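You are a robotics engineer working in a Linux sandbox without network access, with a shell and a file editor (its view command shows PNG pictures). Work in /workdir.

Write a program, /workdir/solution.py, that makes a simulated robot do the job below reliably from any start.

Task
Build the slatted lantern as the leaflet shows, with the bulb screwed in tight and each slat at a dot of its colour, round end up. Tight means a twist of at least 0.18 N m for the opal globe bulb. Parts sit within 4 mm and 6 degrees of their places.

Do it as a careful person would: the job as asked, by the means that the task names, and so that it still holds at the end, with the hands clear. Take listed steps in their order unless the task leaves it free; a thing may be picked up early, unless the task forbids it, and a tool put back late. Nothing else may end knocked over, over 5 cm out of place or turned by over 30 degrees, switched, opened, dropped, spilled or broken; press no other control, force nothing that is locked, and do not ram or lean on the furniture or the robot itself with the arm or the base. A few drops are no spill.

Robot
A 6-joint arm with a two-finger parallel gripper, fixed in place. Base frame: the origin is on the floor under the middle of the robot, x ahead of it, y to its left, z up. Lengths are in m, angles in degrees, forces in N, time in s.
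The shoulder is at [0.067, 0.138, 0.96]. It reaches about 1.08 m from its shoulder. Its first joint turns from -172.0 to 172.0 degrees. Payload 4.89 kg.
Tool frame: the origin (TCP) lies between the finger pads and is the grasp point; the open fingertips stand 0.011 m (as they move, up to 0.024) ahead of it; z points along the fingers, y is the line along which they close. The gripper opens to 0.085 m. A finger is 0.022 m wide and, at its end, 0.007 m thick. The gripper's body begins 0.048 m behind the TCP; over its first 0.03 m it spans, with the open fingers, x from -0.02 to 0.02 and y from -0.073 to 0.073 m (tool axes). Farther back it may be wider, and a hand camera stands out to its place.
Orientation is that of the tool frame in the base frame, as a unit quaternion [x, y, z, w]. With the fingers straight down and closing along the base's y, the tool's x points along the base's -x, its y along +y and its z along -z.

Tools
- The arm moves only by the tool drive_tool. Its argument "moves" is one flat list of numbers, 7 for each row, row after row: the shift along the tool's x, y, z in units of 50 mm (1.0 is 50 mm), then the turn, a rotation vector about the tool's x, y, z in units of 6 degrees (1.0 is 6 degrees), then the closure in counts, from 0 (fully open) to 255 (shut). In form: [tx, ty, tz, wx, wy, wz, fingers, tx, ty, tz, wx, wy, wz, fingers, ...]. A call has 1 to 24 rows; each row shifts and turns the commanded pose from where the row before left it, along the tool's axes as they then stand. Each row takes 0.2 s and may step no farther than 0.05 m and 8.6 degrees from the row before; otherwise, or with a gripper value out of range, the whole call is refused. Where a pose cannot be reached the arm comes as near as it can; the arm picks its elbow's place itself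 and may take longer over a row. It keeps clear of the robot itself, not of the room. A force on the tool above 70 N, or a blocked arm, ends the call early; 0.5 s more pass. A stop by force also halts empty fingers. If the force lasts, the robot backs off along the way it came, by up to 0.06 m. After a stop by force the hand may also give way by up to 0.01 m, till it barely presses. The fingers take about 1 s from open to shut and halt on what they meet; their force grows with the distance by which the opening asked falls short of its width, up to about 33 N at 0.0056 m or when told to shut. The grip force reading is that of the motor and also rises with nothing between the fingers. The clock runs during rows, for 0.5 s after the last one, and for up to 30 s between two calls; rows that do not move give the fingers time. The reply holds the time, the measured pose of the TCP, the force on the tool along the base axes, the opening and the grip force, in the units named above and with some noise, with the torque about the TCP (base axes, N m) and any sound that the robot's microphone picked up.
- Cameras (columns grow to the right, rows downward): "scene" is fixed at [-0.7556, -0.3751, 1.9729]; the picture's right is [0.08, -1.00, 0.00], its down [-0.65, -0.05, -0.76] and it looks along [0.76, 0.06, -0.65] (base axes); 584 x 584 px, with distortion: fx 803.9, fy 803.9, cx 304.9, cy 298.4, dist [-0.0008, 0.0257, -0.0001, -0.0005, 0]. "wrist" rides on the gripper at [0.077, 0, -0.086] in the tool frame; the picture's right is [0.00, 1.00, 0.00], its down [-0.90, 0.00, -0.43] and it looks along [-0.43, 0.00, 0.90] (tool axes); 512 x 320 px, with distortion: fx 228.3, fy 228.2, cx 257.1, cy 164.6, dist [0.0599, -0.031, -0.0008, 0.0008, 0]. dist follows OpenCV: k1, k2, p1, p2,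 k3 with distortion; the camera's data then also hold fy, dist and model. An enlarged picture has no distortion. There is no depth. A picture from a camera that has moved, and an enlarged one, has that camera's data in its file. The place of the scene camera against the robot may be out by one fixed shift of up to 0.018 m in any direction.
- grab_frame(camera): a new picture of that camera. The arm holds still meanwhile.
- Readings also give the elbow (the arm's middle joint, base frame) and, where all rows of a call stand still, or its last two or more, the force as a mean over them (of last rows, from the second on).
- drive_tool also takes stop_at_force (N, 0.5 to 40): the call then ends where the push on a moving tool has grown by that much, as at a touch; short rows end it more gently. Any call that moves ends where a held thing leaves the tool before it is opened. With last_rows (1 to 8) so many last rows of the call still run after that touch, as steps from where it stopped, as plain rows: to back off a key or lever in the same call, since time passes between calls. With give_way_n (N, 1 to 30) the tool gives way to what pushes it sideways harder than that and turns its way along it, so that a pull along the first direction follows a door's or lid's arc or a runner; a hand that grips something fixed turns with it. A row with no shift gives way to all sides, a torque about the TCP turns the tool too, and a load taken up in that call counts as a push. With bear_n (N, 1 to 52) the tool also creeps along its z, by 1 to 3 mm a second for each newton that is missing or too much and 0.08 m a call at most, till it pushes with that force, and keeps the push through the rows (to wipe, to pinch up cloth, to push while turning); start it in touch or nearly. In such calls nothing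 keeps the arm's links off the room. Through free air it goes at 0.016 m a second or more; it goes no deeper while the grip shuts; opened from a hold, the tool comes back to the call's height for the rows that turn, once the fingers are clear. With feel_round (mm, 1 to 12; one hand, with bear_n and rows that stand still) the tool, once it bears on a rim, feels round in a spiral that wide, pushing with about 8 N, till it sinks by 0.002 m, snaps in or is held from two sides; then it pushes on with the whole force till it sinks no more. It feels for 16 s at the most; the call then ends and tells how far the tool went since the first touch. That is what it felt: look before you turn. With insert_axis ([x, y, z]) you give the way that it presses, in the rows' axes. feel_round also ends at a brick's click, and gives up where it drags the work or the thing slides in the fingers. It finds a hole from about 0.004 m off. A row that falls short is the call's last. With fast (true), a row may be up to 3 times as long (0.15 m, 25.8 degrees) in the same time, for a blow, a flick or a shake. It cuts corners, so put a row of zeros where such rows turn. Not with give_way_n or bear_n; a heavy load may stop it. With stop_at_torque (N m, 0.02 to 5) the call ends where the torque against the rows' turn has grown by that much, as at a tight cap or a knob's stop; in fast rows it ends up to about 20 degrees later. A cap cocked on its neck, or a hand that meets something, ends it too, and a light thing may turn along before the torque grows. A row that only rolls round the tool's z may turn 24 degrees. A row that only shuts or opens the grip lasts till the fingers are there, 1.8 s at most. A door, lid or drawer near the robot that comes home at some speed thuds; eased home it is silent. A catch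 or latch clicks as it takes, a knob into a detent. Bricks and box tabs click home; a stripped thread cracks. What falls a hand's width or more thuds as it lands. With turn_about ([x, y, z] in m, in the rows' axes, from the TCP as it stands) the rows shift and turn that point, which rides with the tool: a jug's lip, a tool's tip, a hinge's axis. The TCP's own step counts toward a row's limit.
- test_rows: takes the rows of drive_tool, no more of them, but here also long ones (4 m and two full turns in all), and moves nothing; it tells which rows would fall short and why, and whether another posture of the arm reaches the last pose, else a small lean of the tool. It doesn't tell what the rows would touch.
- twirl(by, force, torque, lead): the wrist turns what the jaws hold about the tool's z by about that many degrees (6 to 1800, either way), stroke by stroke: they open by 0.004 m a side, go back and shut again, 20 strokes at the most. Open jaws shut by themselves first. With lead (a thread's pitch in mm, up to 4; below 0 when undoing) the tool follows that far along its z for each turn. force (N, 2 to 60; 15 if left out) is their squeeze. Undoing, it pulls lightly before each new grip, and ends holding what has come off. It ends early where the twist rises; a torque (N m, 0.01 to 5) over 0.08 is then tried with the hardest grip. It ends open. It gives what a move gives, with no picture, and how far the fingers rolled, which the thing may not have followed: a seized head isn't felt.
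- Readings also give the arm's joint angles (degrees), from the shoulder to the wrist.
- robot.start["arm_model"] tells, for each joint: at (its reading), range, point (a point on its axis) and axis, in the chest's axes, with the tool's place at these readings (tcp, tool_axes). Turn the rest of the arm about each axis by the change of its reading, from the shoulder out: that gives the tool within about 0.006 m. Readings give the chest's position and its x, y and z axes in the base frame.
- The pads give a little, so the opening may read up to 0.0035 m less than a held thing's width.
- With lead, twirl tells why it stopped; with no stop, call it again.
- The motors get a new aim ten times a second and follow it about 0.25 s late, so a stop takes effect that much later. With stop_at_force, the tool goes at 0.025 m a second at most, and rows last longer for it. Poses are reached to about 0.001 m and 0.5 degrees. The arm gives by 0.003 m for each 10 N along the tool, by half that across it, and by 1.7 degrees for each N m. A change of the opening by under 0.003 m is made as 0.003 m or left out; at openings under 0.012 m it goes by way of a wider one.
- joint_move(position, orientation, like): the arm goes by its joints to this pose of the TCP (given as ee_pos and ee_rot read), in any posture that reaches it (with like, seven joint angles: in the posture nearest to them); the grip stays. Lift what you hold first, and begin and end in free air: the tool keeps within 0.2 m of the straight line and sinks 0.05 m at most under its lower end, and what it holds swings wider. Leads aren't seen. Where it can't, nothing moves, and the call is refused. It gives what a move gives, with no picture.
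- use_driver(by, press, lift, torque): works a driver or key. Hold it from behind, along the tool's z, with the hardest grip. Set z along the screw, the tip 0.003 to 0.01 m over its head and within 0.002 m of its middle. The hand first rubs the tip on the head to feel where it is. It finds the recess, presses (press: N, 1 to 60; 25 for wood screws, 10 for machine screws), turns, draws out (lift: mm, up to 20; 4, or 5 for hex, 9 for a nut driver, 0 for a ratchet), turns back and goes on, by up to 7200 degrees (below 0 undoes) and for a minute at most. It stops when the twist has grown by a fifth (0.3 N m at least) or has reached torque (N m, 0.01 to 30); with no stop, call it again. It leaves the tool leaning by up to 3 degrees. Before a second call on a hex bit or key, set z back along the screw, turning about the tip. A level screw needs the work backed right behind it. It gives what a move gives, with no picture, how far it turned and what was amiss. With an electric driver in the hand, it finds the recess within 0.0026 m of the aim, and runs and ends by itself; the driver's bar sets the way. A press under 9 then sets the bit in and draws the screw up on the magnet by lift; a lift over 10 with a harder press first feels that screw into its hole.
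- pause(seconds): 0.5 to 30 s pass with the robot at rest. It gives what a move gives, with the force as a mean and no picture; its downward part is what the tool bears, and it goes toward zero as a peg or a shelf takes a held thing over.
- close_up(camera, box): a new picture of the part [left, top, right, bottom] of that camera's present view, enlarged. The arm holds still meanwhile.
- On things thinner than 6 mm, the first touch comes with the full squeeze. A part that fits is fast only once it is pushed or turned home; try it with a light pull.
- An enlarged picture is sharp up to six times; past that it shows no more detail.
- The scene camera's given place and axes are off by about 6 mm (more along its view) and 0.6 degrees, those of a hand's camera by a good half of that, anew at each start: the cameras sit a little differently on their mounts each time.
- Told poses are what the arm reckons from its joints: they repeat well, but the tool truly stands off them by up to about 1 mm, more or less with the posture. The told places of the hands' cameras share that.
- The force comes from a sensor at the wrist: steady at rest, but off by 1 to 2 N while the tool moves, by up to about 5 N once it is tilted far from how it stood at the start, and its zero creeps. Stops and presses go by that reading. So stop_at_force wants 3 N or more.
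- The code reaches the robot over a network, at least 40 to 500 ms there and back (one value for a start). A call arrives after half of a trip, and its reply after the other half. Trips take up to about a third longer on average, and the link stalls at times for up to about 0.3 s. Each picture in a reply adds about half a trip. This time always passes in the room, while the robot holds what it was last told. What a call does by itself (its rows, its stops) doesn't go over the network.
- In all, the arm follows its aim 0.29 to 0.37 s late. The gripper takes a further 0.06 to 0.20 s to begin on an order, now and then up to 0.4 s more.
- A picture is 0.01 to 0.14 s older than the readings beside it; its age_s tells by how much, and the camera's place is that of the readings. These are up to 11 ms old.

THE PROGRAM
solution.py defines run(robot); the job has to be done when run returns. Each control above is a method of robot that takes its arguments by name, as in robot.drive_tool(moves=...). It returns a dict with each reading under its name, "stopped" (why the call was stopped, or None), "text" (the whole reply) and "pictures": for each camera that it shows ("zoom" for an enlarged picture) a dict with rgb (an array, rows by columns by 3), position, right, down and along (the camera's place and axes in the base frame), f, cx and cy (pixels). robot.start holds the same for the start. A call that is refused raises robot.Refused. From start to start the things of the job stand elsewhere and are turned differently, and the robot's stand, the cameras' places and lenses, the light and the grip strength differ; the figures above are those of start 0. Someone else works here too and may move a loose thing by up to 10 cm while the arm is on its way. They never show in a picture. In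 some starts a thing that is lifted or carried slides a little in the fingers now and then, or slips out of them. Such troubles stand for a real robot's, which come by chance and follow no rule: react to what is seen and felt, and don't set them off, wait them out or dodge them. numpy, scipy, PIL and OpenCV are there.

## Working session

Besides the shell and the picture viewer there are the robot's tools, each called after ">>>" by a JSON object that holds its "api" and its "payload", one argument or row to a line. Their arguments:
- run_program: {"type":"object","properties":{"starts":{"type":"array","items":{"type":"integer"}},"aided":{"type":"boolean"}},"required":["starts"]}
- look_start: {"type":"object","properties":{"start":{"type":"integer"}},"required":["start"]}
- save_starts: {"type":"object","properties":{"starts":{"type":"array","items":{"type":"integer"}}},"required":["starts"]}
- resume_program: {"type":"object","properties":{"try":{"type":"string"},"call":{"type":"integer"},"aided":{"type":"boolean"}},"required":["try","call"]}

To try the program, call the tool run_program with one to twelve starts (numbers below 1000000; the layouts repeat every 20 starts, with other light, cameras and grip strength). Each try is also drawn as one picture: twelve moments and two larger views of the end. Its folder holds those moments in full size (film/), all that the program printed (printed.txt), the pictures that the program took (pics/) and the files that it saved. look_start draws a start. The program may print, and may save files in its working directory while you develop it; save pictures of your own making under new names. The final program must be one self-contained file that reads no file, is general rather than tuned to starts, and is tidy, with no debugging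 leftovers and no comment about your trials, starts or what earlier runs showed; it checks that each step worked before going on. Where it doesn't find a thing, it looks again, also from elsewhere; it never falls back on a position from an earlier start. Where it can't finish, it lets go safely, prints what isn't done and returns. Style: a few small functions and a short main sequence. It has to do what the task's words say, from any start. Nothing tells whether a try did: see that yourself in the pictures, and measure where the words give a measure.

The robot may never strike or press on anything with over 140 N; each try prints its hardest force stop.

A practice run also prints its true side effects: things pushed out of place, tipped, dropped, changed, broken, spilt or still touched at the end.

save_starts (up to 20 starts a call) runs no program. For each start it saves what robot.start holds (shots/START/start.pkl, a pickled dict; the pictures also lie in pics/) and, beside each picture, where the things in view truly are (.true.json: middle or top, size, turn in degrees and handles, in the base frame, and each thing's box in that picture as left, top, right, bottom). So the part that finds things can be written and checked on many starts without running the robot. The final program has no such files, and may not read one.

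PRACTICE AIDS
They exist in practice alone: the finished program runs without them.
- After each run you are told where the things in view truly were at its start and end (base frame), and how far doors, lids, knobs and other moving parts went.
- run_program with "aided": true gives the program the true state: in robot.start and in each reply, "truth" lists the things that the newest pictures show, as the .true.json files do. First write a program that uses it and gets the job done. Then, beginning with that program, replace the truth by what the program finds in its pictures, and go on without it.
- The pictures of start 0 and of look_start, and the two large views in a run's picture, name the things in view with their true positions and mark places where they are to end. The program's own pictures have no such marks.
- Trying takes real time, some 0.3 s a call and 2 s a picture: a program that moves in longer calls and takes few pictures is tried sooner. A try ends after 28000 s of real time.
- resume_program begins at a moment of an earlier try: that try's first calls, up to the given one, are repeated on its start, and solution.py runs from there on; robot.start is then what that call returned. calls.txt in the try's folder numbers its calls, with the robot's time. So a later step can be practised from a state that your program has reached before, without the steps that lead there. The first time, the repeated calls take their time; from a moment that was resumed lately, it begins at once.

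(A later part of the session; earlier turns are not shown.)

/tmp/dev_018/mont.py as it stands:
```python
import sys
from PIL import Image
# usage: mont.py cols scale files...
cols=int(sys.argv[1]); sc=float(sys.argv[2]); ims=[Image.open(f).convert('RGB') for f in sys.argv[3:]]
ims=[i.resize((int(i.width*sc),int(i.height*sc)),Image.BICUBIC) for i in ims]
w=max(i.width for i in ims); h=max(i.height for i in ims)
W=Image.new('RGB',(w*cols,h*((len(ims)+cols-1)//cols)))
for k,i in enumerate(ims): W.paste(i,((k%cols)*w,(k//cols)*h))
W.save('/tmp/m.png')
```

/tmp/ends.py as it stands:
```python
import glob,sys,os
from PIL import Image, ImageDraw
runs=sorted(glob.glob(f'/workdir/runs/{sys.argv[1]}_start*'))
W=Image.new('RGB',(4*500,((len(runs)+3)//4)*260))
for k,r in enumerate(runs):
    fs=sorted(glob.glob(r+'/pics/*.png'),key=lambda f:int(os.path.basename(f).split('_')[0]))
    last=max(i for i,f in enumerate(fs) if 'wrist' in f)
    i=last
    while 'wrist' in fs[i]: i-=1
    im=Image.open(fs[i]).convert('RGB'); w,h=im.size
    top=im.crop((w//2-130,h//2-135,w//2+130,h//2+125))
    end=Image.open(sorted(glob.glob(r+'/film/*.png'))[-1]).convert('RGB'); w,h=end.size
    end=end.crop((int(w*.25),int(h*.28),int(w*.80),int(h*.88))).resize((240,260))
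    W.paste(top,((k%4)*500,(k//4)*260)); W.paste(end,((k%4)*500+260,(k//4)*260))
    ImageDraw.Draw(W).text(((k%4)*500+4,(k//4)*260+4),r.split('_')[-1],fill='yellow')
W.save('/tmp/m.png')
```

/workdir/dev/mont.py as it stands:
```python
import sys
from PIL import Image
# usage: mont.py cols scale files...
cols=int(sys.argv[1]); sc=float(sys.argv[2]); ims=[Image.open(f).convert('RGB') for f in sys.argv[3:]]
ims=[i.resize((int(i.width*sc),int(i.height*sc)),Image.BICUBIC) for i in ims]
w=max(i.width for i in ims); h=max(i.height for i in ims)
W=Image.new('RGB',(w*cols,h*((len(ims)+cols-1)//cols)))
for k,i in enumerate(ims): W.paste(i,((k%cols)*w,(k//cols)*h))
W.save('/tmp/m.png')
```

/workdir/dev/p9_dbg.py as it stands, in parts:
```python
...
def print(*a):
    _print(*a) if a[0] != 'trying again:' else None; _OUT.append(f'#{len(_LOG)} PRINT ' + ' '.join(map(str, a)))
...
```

View /tmp/m.png

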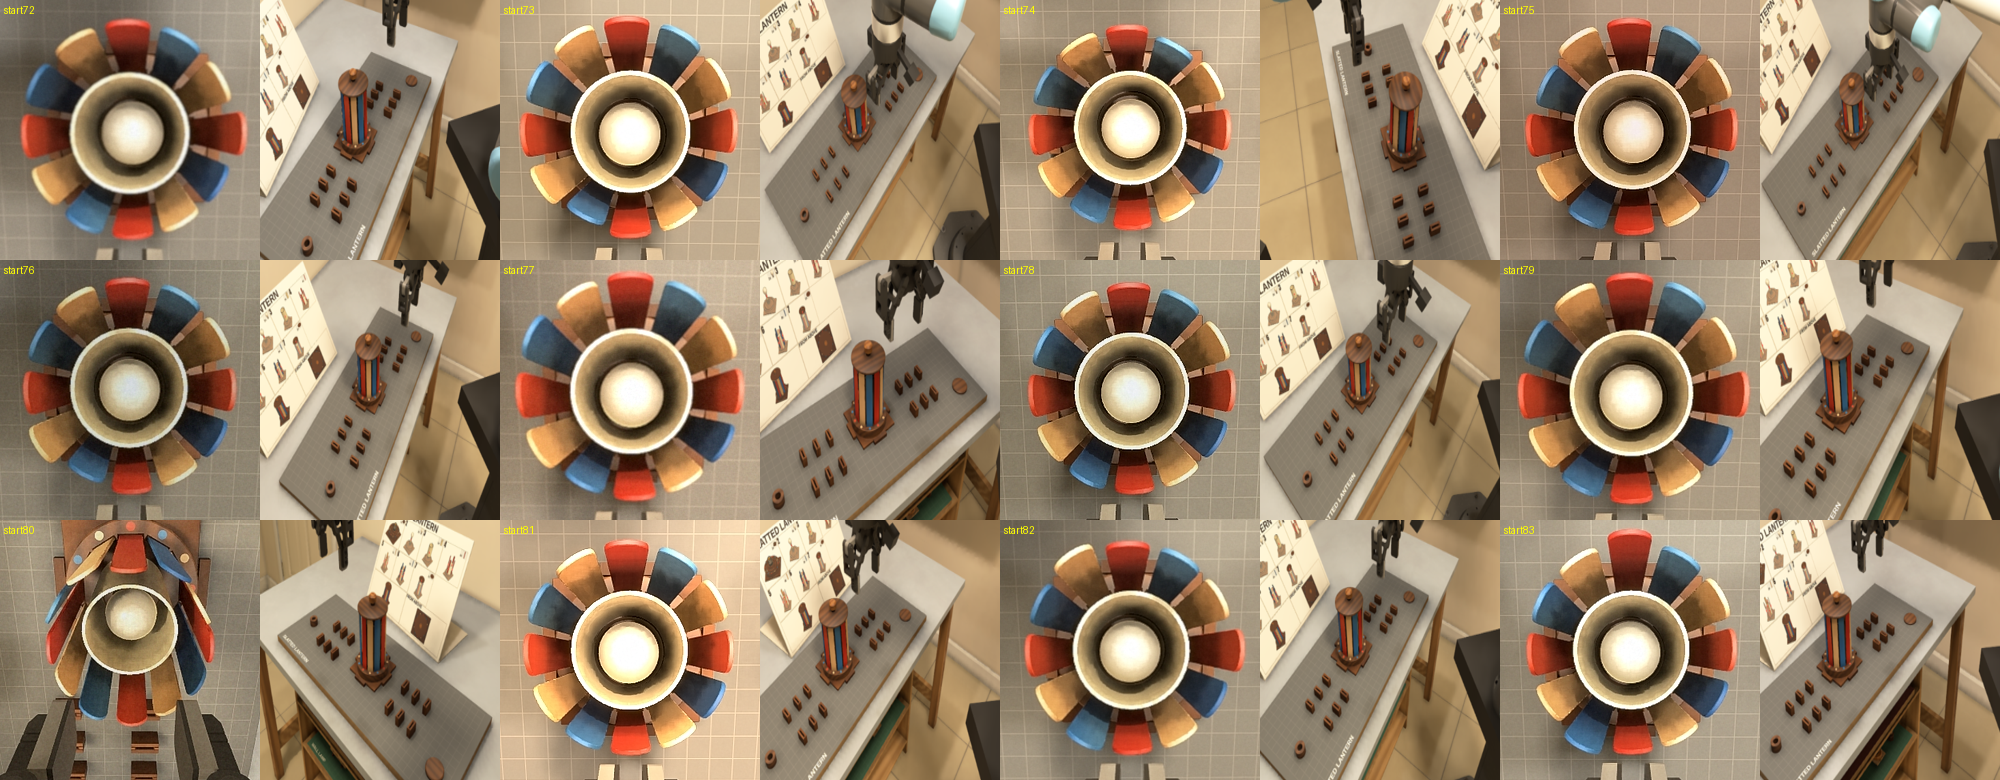

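>>> {"api": "run_program", "payload": {
  "starts": [84,85,86,87,88,89,90,91,92,93,94,95],
  "aided": false
}}

```text
start 84: the program ran to its end; ended at 826 s after 434 calls; force stops 0; side effects: none; picture: runs/050_start84/film.png
truly, at the start (base frame, m): diffuser tube middle [0.201, -0.526, 0.809], turned -135.0 degrees; red slat middle [0.616, -0.259, 0.834], turned -45.0 degrees; plain slat middle [0.316, -0.446, 0.834], turned -45.0 degrees; blue slat middle [0.586, -0.289, 0.834], turned -45.0 degrees; red slat middle [0.346, -0.416, 0.834], turned -45.0 degrees; plain slat middle [0.287, -0.476, 0.834], turned -45.0 degrees; blue slat middle [0.646, -0.23, 0.834], turned -45.0 degrees; red slat middle [0.53, -0.232, 0.834], turned -45.0 degrees; plain slat middle [0.343, -0.532, 0.834], turned -45.0 degrees; blue slat middle [0.403, -0.473, 0.834], turned -45.0 degrees; red slat middle [0.373, -0.502, 0.834], turned -45.0 degrees; plain slat middle [0.56, -0.203, 0.834], turned -45.0 degrees; blue slat middle [0.589, -0.173, 0.834], turned -45.0 degrees; lantern lid middle [0.308, -0.624, 0.782], turned -135.0 degrees; opal globe bulb middle [0.678, -0.134, 0.791], turned -135.0 degrees
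truly, at the end (base frame, m): diffuser tube middle [0.483, -0.371, 0.835], turned -135.0 degrees; plain slat middle [0.441, -0.36, 0.84], turned -104.0 degrees; blue slat middle [0.524, -0.359, 0.84], turned -74.0 degrees; red slat middle [0.453, -0.342, 0.84], turned -134.0 degrees; blue slat middle [0.443, -0.382, 0.84], turned -74.0 degrees; red slat middle [0.513, -0.34, 0.84], turned -44.0 degrees; plain slat middle [0.474, -0.411, 0.84], turned -12.0 degrees; blue slat middle [0.472, -0.33, 0.84], turned 16.0 degrees; red slat middle [0.454, -0.401, 0.84], turned -44.0 degrees; plain slat middle [0.493, -0.33, 0.84], turned -13.0 degrees; lantern lid middle [0.483, -0.369, 0.924], turned -135.0 degrees; lantern foot middle [0.484, -0.371, 0.791], turned -134.0 degrees; grey craft board middle [0.477, -0.363, 0.76], turned -135.0 degrees

start 85: the program ran to its end; ended at 769 s after 421 calls; force stops 0; side effects: none; picture: runs/050_start85/film.png
truly, at the start (base frame, m): diffuser tube middle [0.342, -0.597, 0.809], turned -135.0 degrees; red slat middle [0.758, -0.33, 0.834], turned -45.0 degrees; plain slat middle [0.458, -0.517, 0.834], turned -45.0 degrees; blue slat middle [0.728, -0.36, 0.834], turned -45.0 degrees; red slat middle [0.487, -0.487, 0.834], turned -45.0 degrees; plain slat middle [0.428, -0.546, 0.834], turned -45.0 degrees; blue slat middle [0.787, -0.3, 0.834], turned -45.0 degrees; red slat middle [0.671, -0.303, 0.834], turned -45.0 degrees; plain slat middle [0.485, -0.603, 0.834], turned -45.0 degrees; blue slat middle [0.544, -0.543, 0.834], turned -45.0 degrees; red slat middle [0.514, -0.573, 0.834], turned -45.0 degrees; plain slat middle [0.701, -0.273, 0.834], turned -45.0 degrees; blue slat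 middle [0.731, -0.244, 0.834], turned -45.0 degrees; lantern lid middle [0.45, -0.694, 0.782], turned -135.0 degrees; opal globe bulb middle [0.819, -0.205, 0.791], turned -135.0 degrees
truly, at the end (base frame, m): diffuser tube middle [0.625, -0.441, 0.835], turned -135.0 degrees; red slat middle [0.655, -0.47, 0.84], turned -134.0 degrees; plain slat middle [0.584, -0.431, 0.84], turned -104.0 degrees; blue slat middle [0.665, -0.429, 0.84], turned -74.0 degrees; red slat middle [0.595, -0.412, 0.84], turned -134.0 degrees; blue slat middle [0.585, -0.453, 0.84], turned -75.0 degrees; red slat middle [0.654, -0.411, 0.84], turned -44.0 degrees; plain slat middle [0.615, -0.482, 0.84], turned -14.0 degrees; blue slat middle [0.613, -0.401, 0.84], turned 17.0 degrees; red slat middle [0.596, -0.471, 0.84], turned -44.0 degrees; plain slat middle [0.635, -0.4, 0.84], turned -14.0 degrees; blue slat middle [0.637, -0.482, 0.84], turned 17.0 degrees; lantern lid middle [0.625, -0.44, 0.924], turned -135.0 degrees; lantern foot middle [0.625, -0.441, 0.791], turned -134.0 degrees; grey craft board middle [0.618, -0.434, 0.76], turned -135.0 degrees

start 86: the program ran to its end; ended at 760 s after 426 calls; force stops 0; side effects: none; picture: runs/050_start86/film.png
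truly, at the start (base frame, m): diffuser tube middle [0.342, -0.455, 0.809], turned -135.0 degrees; red slat middle [0.758, -0.188, 0.834], turned -45.0 degrees; plain slat middle [0.458, -0.375, 0.834], turned -45.0 degrees; blue slat middle [0.728, -0.218, 0.834], turned -45.0 degrees; red slat middle [0.487, -0.345, 0.834], turned -45.0 degrees; plain slat middle [0.428, -0.405, 0.834], turned -45.0 degrees; blue slat middle [0.787, -0.159, 0.834], turned -45.0 degrees; red slat middle [0.671, -0.162, 0.834], turned -45.0 degrees; plain slat middle [0.485, -0.461, 0.834], turned -45.0 degrees; blue slat middle [0.544, -0.402, 0.834], turned -45.0 degrees; red slat middle [0.514, -0.432, 0.834], turned -45.0 degrees; plain slat middle [0.701, -0.132, 0.834], turned -45.0 degrees; blue slat middle [0.731, -0.102, 0.834], turned -45.0 degrees; lantern lid middle [0.45, -0.553, 0.782], turned -135.0 degrees; opal globe bulb middle [0.819, -0.063, 0.791], turned -135.0 degrees; lantern foot middle [0.625, -0.3, 0.791], turned -135.0 degrees
truly, at the end (base frame, m): diffuser tube middle [0.625, -0.299, 0.835], turned -135.0 degrees; plain slat middle [0.584, -0.29, 0.84], turned -104.0 degrees; blue slat middle [0.665, -0.288, 0.84], turned -74.0 degrees; red slat middle [0.595, -0.271, 0.84], turned -134.0 degrees; plain slat middle [0.666, -0.31, 0.84], turned -104.0 degrees; blue slat middle [0.637, -0.34, 0.84], turned 17.0 degrees; red slat middle [0.654, -0.269, 0.84], turned -44.0 degrees; plain slat middle [0.615, -0.341, 0.84], turned -14.0 degrees; blue slat middle [0.613, -0.259, 0.84], turned 16.0 degrees; red slat middle [0.596, -0.33, 0.84], turned -43.0 degrees; plain slat middle [0.635, -0.259, 0.84], turned -13.0 degrees; blue slat middle [0.585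, -0.312, 0.84], turned -74.0 degrees; lantern lid middle [0.625, -0.299, 0.924], turned -135.0 degrees; lantern foot middle [0.625, -0.3, 0.791], turned -134.0 degrees; grey craft board middle [0.618, -0.293, 0.76], turned -135.0 degrees

start 87: the program ran to its end; ended at 783 s after 426 calls; force stops 0; side effects: none; picture: runs/050_start87/film.png
truly, at the start (base frame, m): diffuser tube middle [0.271, -0.455, 0.809], turned -135.0 degrees; red slat middle [0.687, -0.189, 0.834], turned -45.0 degrees; plain slat middle [0.387, -0.375, 0.834], turned -45.0 degrees; blue slat middle [0.657, -0.218, 0.834], turned -45.0 degrees; red slat middle [0.417, -0.346, 0.834], turned -45.0 degrees; plain slat middle [0.357, -0.405, 0.834], turned -45.0 degrees; blue slat middle [0.717, -0.159, 0.834], turned -45.0 degrees; red slat middle [0.601, -0.162, 0.834], turned -45.0 degrees; plain slat middle [0.414, -0.462, 0.834], turned -45.0 degrees; blue slat middle [0.473, -0.402, 0.834], turned -45.0 degrees; red slat middle [0.444, -0.432, 0.834], turned -45.0 degrees; plain slat middle [0.63, -0.132, 0.834], turned -45.0 degrees; blue slat middle [0.66, -0.102, 0.834], turned -45.0 degrees; lantern lid middle [0.379, -0.553, 0.782], turned -135.0 degrees; opal globe bulb middle [0.748, -0.063, 0.791], turned -135.0 degrees
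truly, at the end (base frame, m): diffuser tube middle [0.554, -0.299, 0.835], turned -135.0 degrees; plain slat middle [0.514, -0.29, 0.84], turned -104.0 degrees; blue slat middle [0.595, -0.288, 0.84], turned -74.0 degrees; red slat middle [0.523, -0.27, 0.84], turned -134.0 degrees; plain slat middle [0.595, -0.31, 0.84], turned -104.0 degrees; blue slat middle [0.514, -0.312, 0.84], turned -73.0 degrees; red slat middle [0.583, -0.27, 0.84], turned -44.0 degrees; plain slat middle [0.544, -0.341, 0.84], turned -14.0 degrees; blue slat middle [0.543, -0.26, 0.84], turned 16.0 degrees; red slat middle [0.525, -0.33, 0.84], turned -44.0 degrees; plain slat middle [0.564, -0.259, 0.84], turned -13.0 degrees; blue slat middle [0.566, -0.341, 0.84], turned 16.0 degrees; lantern lid middle [0.555, -0.299, 0.924], turned -135.0 degrees; lantern foot middle [0.554, -0.3, 0.791], turned -134.0 degrees; grey craft board middle [0.547, -0.293, 0.76], turned -135.0 degrees

start 88: the program ran to its end; ended at 1158 s after 663 calls; force stops 0; side effects: none; picture: runs/050_start88/film.png
truly, at the start (base frame, m): diffuser tube middle [0.378, -0.491, 0.809], turned -135.0 degrees; red slat middle [0.793, -0.224, 0.834], turned -45.0 degrees; plain slat middle [0.493, -0.411, 0.834], turned -45.0 degrees; blue slat middle [0.763, -0.254, 0.834], turned -45.0 degrees; red slat middle [0.523, -0.381, 0.834], turned -45.0 degrees; plain slat middle [0.463, -0.44, 0.834], turned -45.0 degrees; blue slat middle [0.823, -0.194, 0.834], turned -45.0 degrees; red slat middle [0.707, -0.197, 0.834], turned -45.0 degrees; plain slat middle [0.52, -0.497, 0.834], turned -45.0 degrees; blue slat middle [0.579, -0.437, 0.834], turned -45.0 degrees; red slat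 middle [0.55, -0.467, 0.834], turned -45.0 degrees; plain slat middle [0.736, -0.167, 0.834], turned -45.0 degrees; blue slat middle [0.766, -0.138, 0.834], turned -45.0 degrees; lantern lid middle [0.485, -0.588, 0.782], turned -135.0 degrees; opal globe bulb middle [0.855, -0.099, 0.791], turned -135.0 degrees; lantern foot middle [0.66, -0.335, 0.791], turned -135.0 degrees
truly, at the end (base frame, m): diffuser tube middle [0.66, -0.335, 0.835], turned -135.0 degrees; plain slat middle [0.62, -0.325, 0.84], turned -103.0 degrees; blue slat middle [0.701, -0.323, 0.84], turned -72.0 degrees; red slat middle [0.63, -0.306, 0.84], turned -134.0 degrees; blue slat middle [0.62, -0.347, 0.84], turned -74.0 degrees; red slat middle [0.689, -0.305, 0.84], turned -44.0 degrees; plain slat middle [0.651, -0.376, 0.84], turned -13.0 degrees; blue slat middle [0.649, -0.295, 0.84], turned 17.0 degrees; red slat middle [0.632, -0.366, 0.84], turned -43.0 degrees; plain slat middle [0.67, -0.294, 0.84], turned -14.0 degrees; blue slat middle [0.673, -0.377, 0.84], turned 16.0 degrees; lantern lid middle [0.661, -0.335, 0.924], turned -135.0 degrees; lantern foot middle [0.66, -0.335, 0.791], turned -134.0 degrees; grey craft board middle [0.653, -0.328, 0.76], turned -135.0 degrees
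trying again: the hand did not arrive (stopped in row 7: the held thing left the tool; the commanded pose is now the measured one)
trying again: the hand did not arrive (out of reach)

start 89: the program ran to its end; ended at 808 s after 428 calls; force stops 0; side effects: none; picture: runs/050_start89/film.png
truly, at the start (base frame, m): diffuser tube middle [0.378, -0.42, 0.809], turned -135.0 degrees; red slat middle [0.793, -0.153, 0.834], turned -45.0 degrees; plain slat middle [0.493, -0.34, 0.834], turned -45.0 degrees; blue slat middle [0.763, -0.183, 0.834], turned -45.0 degrees; red slat middle [0.523, -0.31, 0.834], turned -45.0 degrees; plain slat middle [0.463, -0.37, 0.834], turned -45.0 degrees; blue slat middle [0.823, -0.123, 0.834], turned -45.0 degrees; red slat middle [0.707, -0.126, 0.834], turned -45.0 degrees; plain slat middle [0.52, -0.426, 0.834], turned -45.0 degrees; blue slat middle [0.579, -0.367, 0.834], turned -45.0 degrees; red slat middle [0.55, -0.396, 0.834], turned -45.0 degrees; plain slat middle [0.736, -0.097, 0.834], turned -45.0 degrees; blue slat middle [0.766, -0.067, 0.834], turned -45.0 degrees; lantern lid middle [0.485, -0.518, 0.782], turned -135.0 degrees; opal globe bulb middle [0.855, -0.028, 0.791], turned -135.0 degrees
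truly, at the end (base frame, m): diffuser tube middle [0.661, -0.264, 0.835], turned -135.0 degrees; plain slat middle [0.62, -0.254, 0.84], turned -104.0 degrees; blue slat middle [0.701, -0.252, 0.84], turned -74.0 degrees; red slat middle [0.63, -0.236, 0.84], turned -134.0 degrees; blue slat middle [0.672, -0.305, 0.84], turned 16.0 degrees; red slat middle [0.69, -0.233, 0.84], turned -44.0 degrees; plain slat middle [0.65, -0.305, 0.84], turned -14.0 degrees; blue slat middle [0.649, -0.223, 0.84], turned 17.0 degrees; red slat middle [0.631, -0.295, 0.84], turned -44.0 degrees; plain slat middle [0.671, -0.223, 0.84], turned -14.0 degrees; blue slat middle [0.62, -0.276, 0.84], turned -74.0 degrees; lantern lid middle [0.662, -0.262, 0.924], turned -135.0 degrees; lantern foot middle [0.66, -0.264, 0.791], turned -134.0 degrees; grey craft board middle [0.653, -0.257, 0.76], turned -135.0 degrees

start 90: the program ran to its end; ended at 789 s after 459 calls; force stops 0; side effects: none; picture: runs/050_start90/film.png
truly, at the start (base frame, m): diffuser tube middle [0.272, -0.526, 0.809], turned -135.0 degrees; red slat middle [0.687, -0.259, 0.834], turned -45.0 degrees; plain slat middle [0.387, -0.446, 0.834], turned -45.0 degrees; blue slat middle [0.657, -0.289, 0.834], turned -45.0 degrees; red slat middle [0.417, -0.416, 0.834], turned -45.0 degrees; plain slat middle [0.357, -0.476, 0.834], turned -45.0 degrees; blue slat middle [0.717, -0.23, 0.834], turned -45.0 degrees; red slat middle [0.601, -0.232, 0.834], turned -45.0 degrees; plain slat middle [0.414, -0.532, 0.834], turned -45.0 degrees; blue slat middle [0.473, -0.473, 0.834], turned -45.0 degrees; red slat middle [0.444, -0.502, 0.834], turned -45.0 degrees; plain slat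 middle [0.63, -0.203, 0.834], turned -45.0 degrees; blue slat middle [0.66, -0.173, 0.834], turned -45.0 degrees; lantern lid middle [0.379, -0.624, 0.782], turned -135.0 degrees; opal globe bulb middle [0.748, -0.134, 0.791], turned -135.0 degrees
truly, at the end (base frame, m): diffuser tube middle [0.554, -0.37, 0.835], turned -135.0 degrees; plain slat middle [0.514, -0.361, 0.84], turned -103.0 degrees; red slat middle [0.523, -0.34, 0.84], turned -134.0 degrees; blue slat middle [0.566, -0.411, 0.84], turned 17.0 degrees; plain slat middle [0.544, -0.411, 0.84], turned -13.0 degrees; blue slat middle [0.543, -0.33, 0.84], turned 16.0 degrees; red slat middle [0.525, -0.401, 0.84], turned -44.0 degrees; plain slat middle [0.564, -0.33, 0.84], turned -15.0 degrees; blue slat middle [0.514, -0.382, 0.84], turned -74.0 degrees; lantern lid middle [0.555, -0.37, 0.924], turned -135.0 degrees; lantern foot middle [0.554, -0.371, 0.791], turned -134.0 degrees; grey craft board middle [0.547, -0.363, 0.76], turned -135.0 degrees
trying again: the hand did not arrive (stopped in row 7: the held thing left the tool; the commanded pose is now the measured one)

start 91: the program ran to its end; ended at 775 s after 429 calls; force stops 0; side effects: none; picture: runs/050_start91/film.png
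truly, at the start (base frame, m): diffuser tube middle [0.307, -0.491, 0.809], turned -135.0 degrees; red slat middle [0.722, -0.224, 0.834], turned -45.0 degrees; plain slat middle [0.422, -0.411, 0.834], turned -45.0 degrees; blue slat middle [0.693, -0.254, 0.834], turned -45.0 degrees; red slat middle [0.452, -0.381, 0.834], turned -45.0 degrees; plain slat middle [0.393, -0.44, 0.834], turned -45.0 degrees; blue slat middle [0.752, -0.194, 0.834], turned -45.0 degrees; red slat middle [0.636, -0.197, 0.834], turned -45.0 degrees; plain slat middle [0.449, -0.497, 0.834], turned -45.0 degrees; blue slat middle [0.509, -0.437, 0.834], turned -45.0 degrees; red slat middle [0.479, -0.467, 0.834], turned -45.0 degrees; plain slat middle [0.666, -0.167, 0.834], turned -45.0 degrees; blue slat middle [0.695, -0.138, 0.834], turned -45.0 degrees; lantern lid middle [0.414, -0.588, 0.782], turned -135.0 degrees; opal globe bulb middle [0.784, -0.099, 0.791], turned -135.0 degrees; lantern foot middle [0.59, -0.335, 0.791], turned -135.0 degrees
truly, at the end (base frame, m): diffuser tube middle [0.589, -0.335, 0.835], turned -135.0 degrees; plain slat middle [0.547, -0.325, 0.84], turned -104.0 degrees; blue slat middle [0.63, -0.323, 0.84], turned -73.0 degrees; red slat middle [0.56, -0.306, 0.84], turned -134.0 degrees; blue slat middle [0.55, -0.347, 0.84], turned -74.0 degrees; red slat middle [0.619, -0.305, 0.84], turned -44.0 degrees; plain slat middle [0.58, -0.376, 0.84], turned -13.0 degrees; blue slat middle [0.578, -0.295, 0.84], turned 17.0 degrees; red slat middle [0.561, -0.366, 0.84], turned -44.0 degrees; plain slat middle [0.6, -0.295, 0.84], turned -13.0 degrees; blue slat middle [0.602, -0.375, 0.84], turned 17.0 degrees; lantern lid middle [0.589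, -0.335, 0.924], turned -135.0 degrees; lantern foot middle [0.59, -0.335, 0.791], turned -134.0 degrees; grey craft board middle [0.583, -0.328, 0.76], turned -135.0 degrees

start 92: the program ran to its end; ended at 845 s after 428 calls; force stops 0; side effects: none; picture: runs/050_start92/film.png
truly, at the start (base frame, m): diffuser tube middle [0.201, -0.455, 0.809], turned -135.0 degrees; red slat middle [0.616, -0.189, 0.834], turned -45.0 degrees; plain slat middle [0.316, -0.375, 0.834], turned -45.0 degrees; blue slat middle [0.586, -0.218, 0.834], turned -45.0 degrees; red slat middle [0.346, -0.346, 0.834], turned -45.0 degrees; plain slat middle [0.287, -0.405, 0.834], turned -45.0 degrees; blue slat middle [0.646, -0.159, 0.834], turned -45.0 degrees; red slat middle [0.53, -0.162, 0.834], turned -45.0 degrees; plain slat middle [0.343, -0.462, 0.834], turned -45.0 degrees; blue slat middle [0.403, -0.402, 0.834], turned -45.0 degrees; red slat middle [0.373, -0.432, 0.834], turned -45.0 degrees; plain slat middle [0.56, -0.132, 0.834], turned -45.0 degrees; blue slat middle [0.589, -0.102, 0.834], turned -45.0 degrees; lantern lid middle [0.308, -0.553, 0.782], turned -135.0 degrees; opal globe bulb middle [0.678, -0.063, 0.791], turned -135.0 degrees; lantern foot middle [0.484, -0.3, 0.791], turned -135.0 degrees
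truly, at the end (base frame, m): diffuser tube middle [0.484, -0.3, 0.835], turned -135.0 degrees; plain slat middle [0.442, -0.29, 0.84], turned -103.0 degrees; red slat middle [0.453, -0.271, 0.84], turned -134.0 degrees; blue slat middle [0.443, -0.312, 0.84], turned -74.0 degrees; plain slat middle [0.474, -0.341, 0.84], turned -14.0 degrees; blue slat middle [0.472, -0.26, 0.84], turned 16.0 degrees; red slat middle [0.455, -0.33, 0.84], turned -43.0 degrees; plain slat middle [0.494, -0.259, 0.84], turned -13.0 degrees; blue slat middle [0.495, -0.34, 0.84], turned 16.0 degrees; lantern lid middle [0.484, -0.299, 0.924], turned -135.0 degrees; lantern foot middle [0.484, -0.3, 0.791], turned -134.0 degrees; grey craft board middle [0.477, -0.293, 0.76], turned -135.0 degrees

start 93: the program ran to its end; ended at 863 s after 427 calls; force stops 0; side effects: none; picture: runs/050_start93/film.png
truly, at the start (base frame, m): diffuser tube middle [0.378, -0.42, 0.809], turned -135.0 degrees; red slat middle [0.793, -0.153, 0.834], turned -45.0 degrees; plain slat middle [0.493, -0.34, 0.834], turned -45.0 degrees; blue slat middle [0.763, -0.183, 0.834], turned -45.0 degrees; red slat middle [0.523, -0.31, 0.834], turned -45.0 degrees; plain slat middle [0.463, -0.37, 0.834], turned -45.0 degrees; blue slat middle [0.823, -0.123, 0.834], turned -45.0 degrees; red slat middle [0.707, -0.126, 0.834], turned -45.0 degrees; plain slat middle [0.52, -0.426, 0.834], turned -45.0 degrees; blue slat middle [0.579, -0.367, 0.834], turned -45.0 degrees; red slat middle [0.55, -0.396, 0.834], turned -45.0 degrees; plain slat middle [0.736, -0.097, 0.834], turned -45.0 degrees; blue slat middle [0.766, -0.067, 0.834], turned -45.0 degrees; lantern lid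 middle [0.485, -0.518, 0.782], turned -135.0 degrees; opal globe bulb middle [0.855, -0.028, 0.791], turned -135.0 degrees; lantern foot middle [0.66, -0.264, 0.791], turned -135.0 degrees
truly, at the end (base frame, m): diffuser tube middle [0.66, -0.264, 0.835], turned -135.0 degrees; plain slat middle [0.619, -0.255, 0.84], turned -103.0 degrees; blue slat middle [0.701, -0.253, 0.84], turned -73.0 degrees; red slat middle [0.63, -0.236, 0.84], turned -134.0 degrees; blue slat middle [0.62, -0.276, 0.84], turned -73.0 degrees; red slat middle [0.689, -0.234, 0.84], turned -43.0 degrees; plain slat middle [0.65, -0.305, 0.84], turned -13.0 degrees; blue slat middle [0.649, -0.224, 0.84], turned 16.0 degrees; red slat middle [0.632, -0.295, 0.84], turned -44.0 degrees; plain slat middle [0.67, -0.224, 0.84], turned -14.0 degrees; blue slat middle [0.672, -0.305, 0.84], turned 16.0 degrees; lantern lid middle [0.661, -0.264, 0.924], turned -135.0 degrees; lantern foot middle [0.66, -0.264, 0.791], turned -134.0 degrees; grey craft board middle [0.653, -0.257, 0.76], turned -135.0 degrees

start 94: the program ran to its end; ended at 873 s after 436 calls; force stops 0; side effects: none; picture: runs/050_start94/film.png
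truly, at the start (base frame, m): diffuser tube middle [0.272, -0.597, 0.809], turned -135.0 degrees; red slat middle [0.687, -0.33, 0.834], turned -45.0 degrees; plain slat middle [0.387, -0.517, 0.834], turned -45.0 degrees; blue slat middle [0.657, -0.36, 0.834], turned -45.0 degrees; red slat middle [0.417, -0.487, 0.834], turned -45.0 degrees; plain slat middle [0.357, -0.546, 0.834], turned -45.0 degrees; blue slat middle [0.717, -0.3, 0.834], turned -45.0 degrees; red slat middle [0.601, -0.303, 0.834], turned -45.0 degrees; plain slat middle [0.414, -0.603, 0.834], turned -45.0 degrees; blue slat middle [0.473, -0.543, 0.834], turned -45.0 degrees; red slat middle [0.444, -0.573, 0.834], turned -45.0 degrees; plain slat middle [0.63, -0.273, 0.834], turned -45.0 degrees; blue slat middle [0.66, -0.244, 0.834], turned -45.0 degrees; lantern lid middle [0.379, -0.694, 0.782], turned -135.0 degrees; opal globe bulb middle [0.748, -0.205, 0.791], turned -135.0 degrees
truly, at the end (base frame, m): diffuser tube middle [0.554, -0.441, 0.835], turned -135.0 degrees; plain slat middle [0.513, -0.432, 0.84], turned -104.0 degrees; red slat middle [0.524, -0.412, 0.84], turned -134.0 degrees; plain slat middle [0.595, -0.451, 0.84], turned -104.0 degrees; blue slat middle [0.566, -0.482, 0.84], turned 17.0 degrees; plain slat middle [0.544, -0.482, 0.84], turned -13.0 degrees; blue slat middle [0.542, -0.401, 0.84], turned 16.0 degrees; red slat middle [0.525, -0.472, 0.84], turned -45.0 degrees; plain slat middle [0.564, -0.4, 0.84], turned -13.0 degrees; blue slat middle [0.514, -0.453, 0.84], turned -74.0 degrees; lantern lid middle [0.555, -0.441, 0.924], turned -132.0 degrees; lantern foot middle [0.554, -0.441, 0.791], turned -134.0 degrees; grey craft board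 middle [0.547, -0.434, 0.76], turned -135.0 degrees
trying again: the lid is not to be seen

start 95: the program ran to its end; ended at 951 s after 431 calls; force stops 0; side effects: none; picture: runs/050_start95/film.png
truly, at the start (base frame, m): diffuser tube middle [0.413, -0.455, 0.809], turned -135.0 degrees; red slat middle [0.828, -0.188, 0.834], turned -45.0 degrees; plain slat middle [0.529, -0.375, 0.834], turned -45.0 degrees; blue slat middle [0.799, -0.218, 0.834], turned -45.0 degrees; red slat middle [0.558, -0.345, 0.834], turned -45.0 degrees; plain slat middle [0.499, -0.405, 0.834], turned -45.0 degrees; blue slat middle [0.858, -0.159, 0.834], turned -45.0 degrees; red slat middle [0.742, -0.162, 0.834], turned -45.0 degrees; plain slat middle [0.555, -0.461, 0.834], turned -45.0 degrees; blue slat middle [0.615, -0.402, 0.834], turned -45.0 degrees; red slat middle [0.585, -0.432, 0.834], turned -45.0 degrees; plain slat middle [0.772, -0.132, 0.834], turned -45.0 degrees; blue slat middle [0.801, -0.102, 0.834], turned -45.0 degrees; lantern lid middle [0.52, -0.553, 0.782], turned -135.0 degrees; opal globe bulb middle [0.89, -0.063, 0.791], turned -135.0 degrees; lantern foot middle [0.696, -0.3, 0.791], turned -135.0 degrees
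truly, at the end (base frame, m): diffuser tube middle [0.696, -0.299, 0.835], turned -135.0 degrees; plain slat middle [0.655, -0.29, 0.84], turned -104.0 degrees; red slat middle [0.665, -0.271, 0.84], turned -134.0 degrees; blue slat middle [0.655, -0.312, 0.84], turned -74.0 degrees; plain slat middle [0.686, -0.341, 0.84], turned -13.0 degrees; blue slat middle [0.684, -0.259, 0.84], turned 16.0 degrees; red slat middle [0.667, -0.33, 0.84], turned -44.0 degrees; plain slat middle [0.706, -0.259, 0.84], turned -15.0 degrees; blue slat middle [0.708, -0.34, 0.84], turned 17.0 degrees; lantern lid middle [0.696, -0.298, 0.924], turned -135.0 degrees; lantern foot middle [0.696, -0.3, 0.791], turned -134.0 degrees; grey craft board middle [0.689, -0.293, 0.76], turned -135.0 degrees
```

```bash
cd /workdir; python /tmp/ends.py 050; for r in runs/04[5-8]*; do f=$r/dbg.txt; [ -f $f ] || continue; echo "$(basename $r) $(grep ' foot \[' $f | tail -1 | cut -c1-70) | $(grep 'round mean' $f | tail -1 | cut -c1-80)"; done | tail -30
```

```text
045_start22  | 
046_start0  | 
047_start17  | 
048_start60 #58 foot [519.04 -334.25 785.84] 16.49 | #667 round mean [519.22 -334.13 916.84] rise 1.21
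048_start61 #59 foot [589.31 -405.43 784.51] 16.17 | #434 round mean [589.60 -404.82 915.51] rise 0.40
048_start62 #58 foot [555.54 -299.87 786.07] 16.25 | #426 round mean [557.39 -299.69 917.07] rise 1.19
048_start63 #58 foot [659.65 -265.29 786.15] 16.45 | #429 round mean [659.26 -266.15 917.15] rise 0.95
048_start64 #58 foot [484.20 -370.94 786.21] 16.48 | #615 round mean [483.99 -370.72 917.21] rise 1.26
048_start65 #58 foot [625.99 -440.55 786.67] 16.49 | #455 round mean [625.80 -439.05 917.67] rise 0.98
048_start66 #58 foot [624.21 -301.87 785.35] 16.42 | #432 round mean [624.32 -302.43 916.35] rise 1.17
048_start67 #58 foot [554.72 -299.83 785.87] 16.51 | #455 round mean [554.01 -299.98 916.87] rise 0.96
048_start68 #58 foot [660.73 -334.59 786.22] 16.55 | #424 round mean [662.14 -335.41 917.22] rise 1.57
048_start69 #58 foot [659.97 -263.84 785.57] 16.26 | #437 round mean [661.91 -263.22 916.57] rise 0.54
048_start70 #58 foot [554.85 -369.90 786.29] 16.44 | #436 round mean [555.62 -369.91 917.29] rise 1.56
048_start71 #58 foot [589.97 -334.30 786.22] 16.20 | #424 round mean [590.93 -333.54 917.22] rise 0.67
```

View /tmp/m.png

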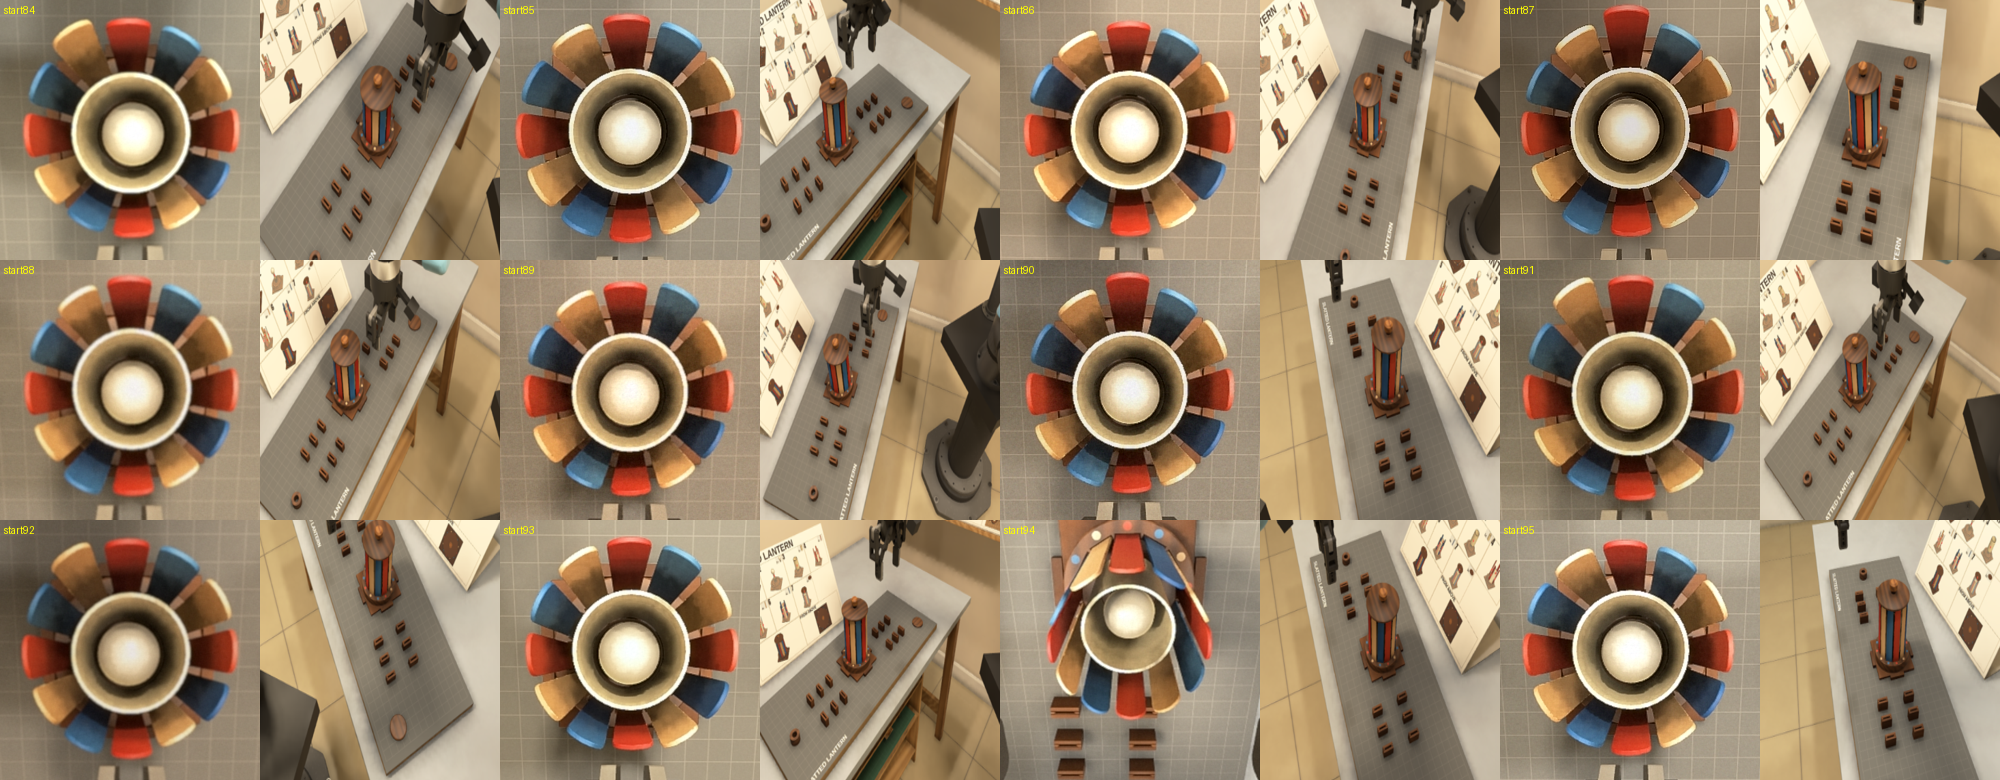

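```bash
cd /workdir; cat > /tmp/ev.py <<'EOF'
import glob,os,sys
from PIL import Image, ImageDraw
rows=[]
for r in ['049_start76','049_start82','050_start88','050_start90','050_start94']:
    fs=sorted(glob.glob(f'/workdir/runs/{r}/pics/*.png'),key=lambda f:int(os.path.basename(f).split('_')[0]))
    print(r,''.join('w' if 'wrist' in f else 'z' if 'zoom' in f else 's' for f in fs))
EOF
python /tmp/ev.py
```

```text
049_start76 swszwzzzzzzzwwwwwwzzzzzwwwwwwzzzzwwwwwwzzzzzzzzzzzzzzzzzzzzzzzzzzzzzzzzzzzzzzzzzzzzzzzzzzzzzzzzzzzzzzzzzzwwwwwwwwwwwwzzzzzzzzzzzzzzzzzzzzzzzzzzzzzzzzzzzzwwwwwwzzzz
049_start82 swszwzzzzzzzwwwwwwzzzzzwwwwwwzzzzwwwwwwzzzzzzzzzzzzzzzzzzzzzzzzzzzzzzzzzzzzzzzzzzzzzzzzzzzzzzzzzzzzzzzzwwwwwwzzzzzzzzzzzzzzzzzzzzzzzzzzzzzzwwwwwwzzzz
050_start88 swszwzzzzzzzwwwwwwzzzzzwwwwwwzzzzwwwwwwzzzzzzzzzzzzzzzzzzzzzzzzzzzzwwwwwwwwwwwwzzzzzzzzzwwwwwwwwwwwwzzzzzzzzzzzzzzzzzzzzzzzzzzzzzzzzzzzzzzzzzzzzzzzzzzzzzzzzzzzzzzzzzzzzzzzzzzzwwwwwwzzzz
050_start90 swszwzzzzzzzwwwwwwzzzzzwwwwwwzzzzwwwwwwzzzzzzzzzzzzzzzzzzzzzzzzzzzzzzzzzzzzzzzzzzzzzzzzzzzzzzzzzzzzzzzzzzzzzzzzzwwwwwwzzzzzzzzzzzzzzzzzzzzzzzzzwwwwwwzzzz
050_start94 swszwzzzzzzzwwwwwwzzzzzwwwwwwzzzzwwwwwwzzzzzzzzzzzzzzzzzzzzzzzzzzzzzzzzzzzzzzzzzzzzzzzzzzzzzzzzzzzzzzzzzzzzzzzzzzzzzzzzzzzzzzwwwwwwzzwwwwwwzzzz
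```

View /workdir/runs/050_start88/film.png

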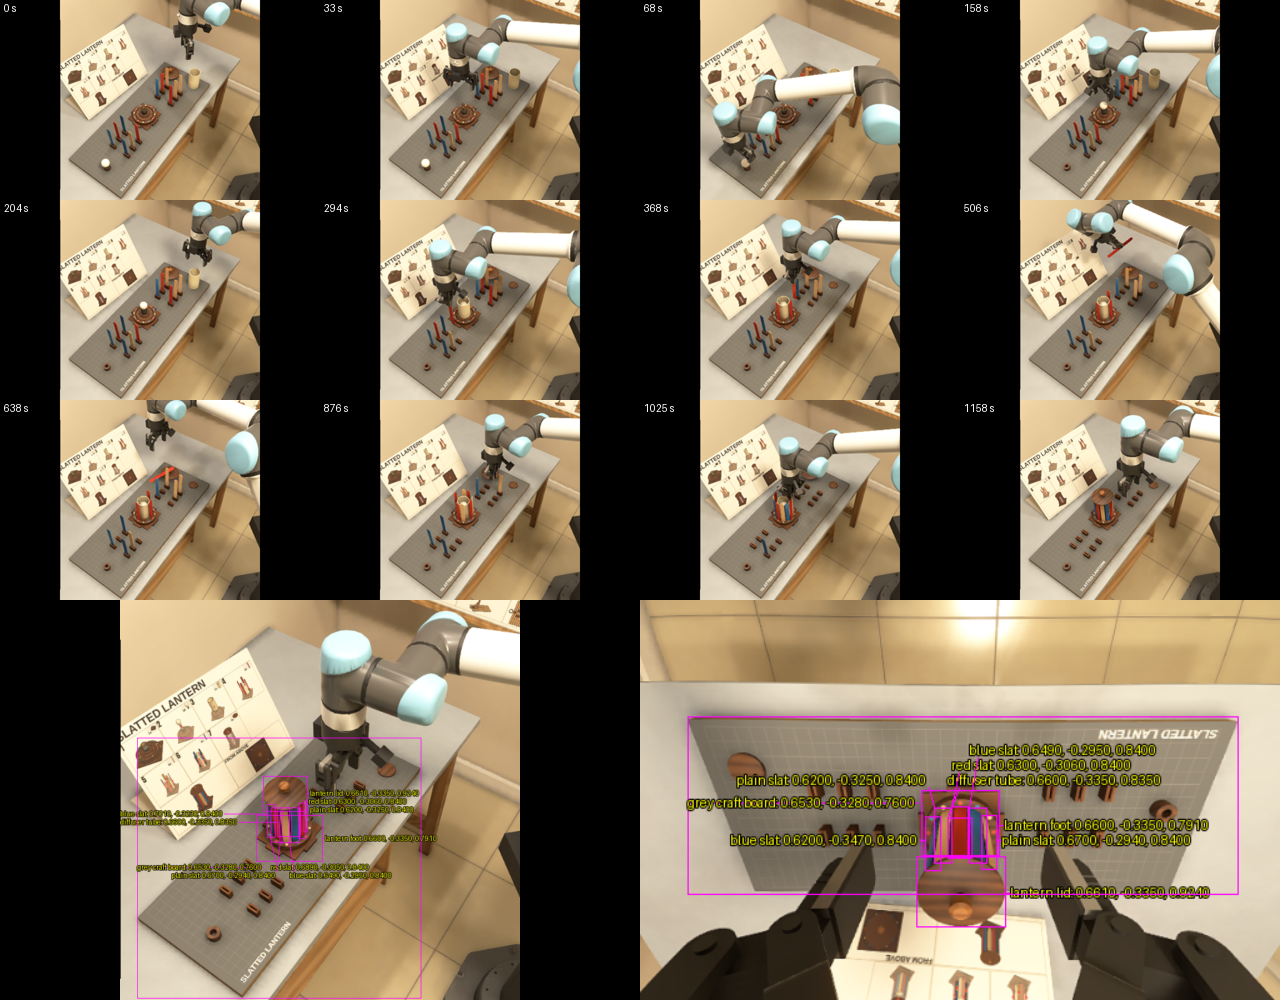

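```bash
cd /workdir; awk '{print $1, $2, $4}' runs/050_start88/calls.txt | awk '$2>395 && $2<665' | awk '{k=substr($3,1,1); if ($3=="test_rows") k="T"; printf "%s%s ", k, (k=="T"?"":"@"int($2))}'; echo; cd runs/050_start88/pics; ls *.png | sort -n | sed -n '66,112p' | tr '\n' ' '
```

```text
d@398 d@399 d@402 c@402 d@404 d@405 d@407 d@409 d@411 c@411 d@415 g@415 d@417 g@417 d@420 g@420 d@422 g@422 d@424 g@424 d@427 g@427 d@431 g@431 d@434 g@434 d@436 g@436 d@438 g@439 d@441 g@441 d@443 g@444 d@454 c@454 d@456 c@456 d@459 c@459 d@462 c@462 T T T T T T T T T T T T T T T T T T T T T T T T T T T T T T T T T T T T T T T T T T T T T T T T T T T T T T T T T T T T T T T T T d@482 d@484 d@487 d@489 d@493 d@495 d@496 d@498 d@501 d@506 d@508 d@511 d@513 d@515 d@517 d@518 d@520 d@526 c@526 d@528 c@528 d@531 c@531 d@534 c@534 T T T T T T T T d@542 d@545 d@547 d@550 d@554 d@555 d@557 d@559 d@562 d@567 d@572 d@574 d@577 d@581 d@582 c@583 d@586 g@586 d@588 g@589 d@591 g@591 d@593 g@593 d@596 g@596 d@598 g@598 d@602 g@603 d@605 g@605 d@607 g@608 d@610 g@610 d@612 g@612 d@615 g@615 d@637 c@638 d@640 c@640 d@643 c@643 d@645 c@646 T T T T T T T T T T T T d@657 d@659 d@662 d@664 
218_zoom.png 225_zoom.png 227_wrist.png 229_wrist.png 231_wrist.png 233_wrist.png 235_wrist.png 237_wrist.png 240_wrist.png 242_wrist.png 244_wrist.png 246_wrist.png 248_wrist.png 250_wrist.png 252_zoom.png 255_zoom.png 257_zoom.png 259_zoom.png 345_zoom.png 347_zoom.png 349_zoom.png 352_zoom.png 377_zoom.png 379_wrist.png 381_wrist.png 383_wrist.png 385_wrist.png 387_wrist.png 390_wrist.png 392_wrist.png 394_wrist.png 396_wrist.png 398_wrist.png 400_wrist.png 402_wrist.png 405_zoom.png 407_zoom.png 409_zoom.png 411_zoom.png 442_zoom.png 444_zoom.png 446_zoom.png 448_zoom.png 460_zoom.png 463_zoom.png 465_zoom.png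 468_zoom.png 
```

```bash
cd /workdir; awk '$2>553 && $2<578' runs/050_start88/calls.txt; cp solution.py /tmp/final1.py; cat > solution.py <<'EOF'
def run(robot):
    print(robot.start["text"][:900])
EOF
cd runs/050_start88/pics; python /workdir/dev/mont.py 4 0.8 345_zoom.png 347_zoom.png 349_zoom.png 352_zoom.png 405_zoom.png 407_zoom.png 409_zoom.png 411_zoom.png
```

```text
329 554.2 s drive_tool
330 555.5 s drive_tool
331 557.3 s drive_tool
332 559.9 s drive_tool
333 562.0 s drive_tool
334 567.6 s drive_tool
335 572.5 s drive_tool
336 574.0 s drive_tool
337 577.2 s drive_tool
```

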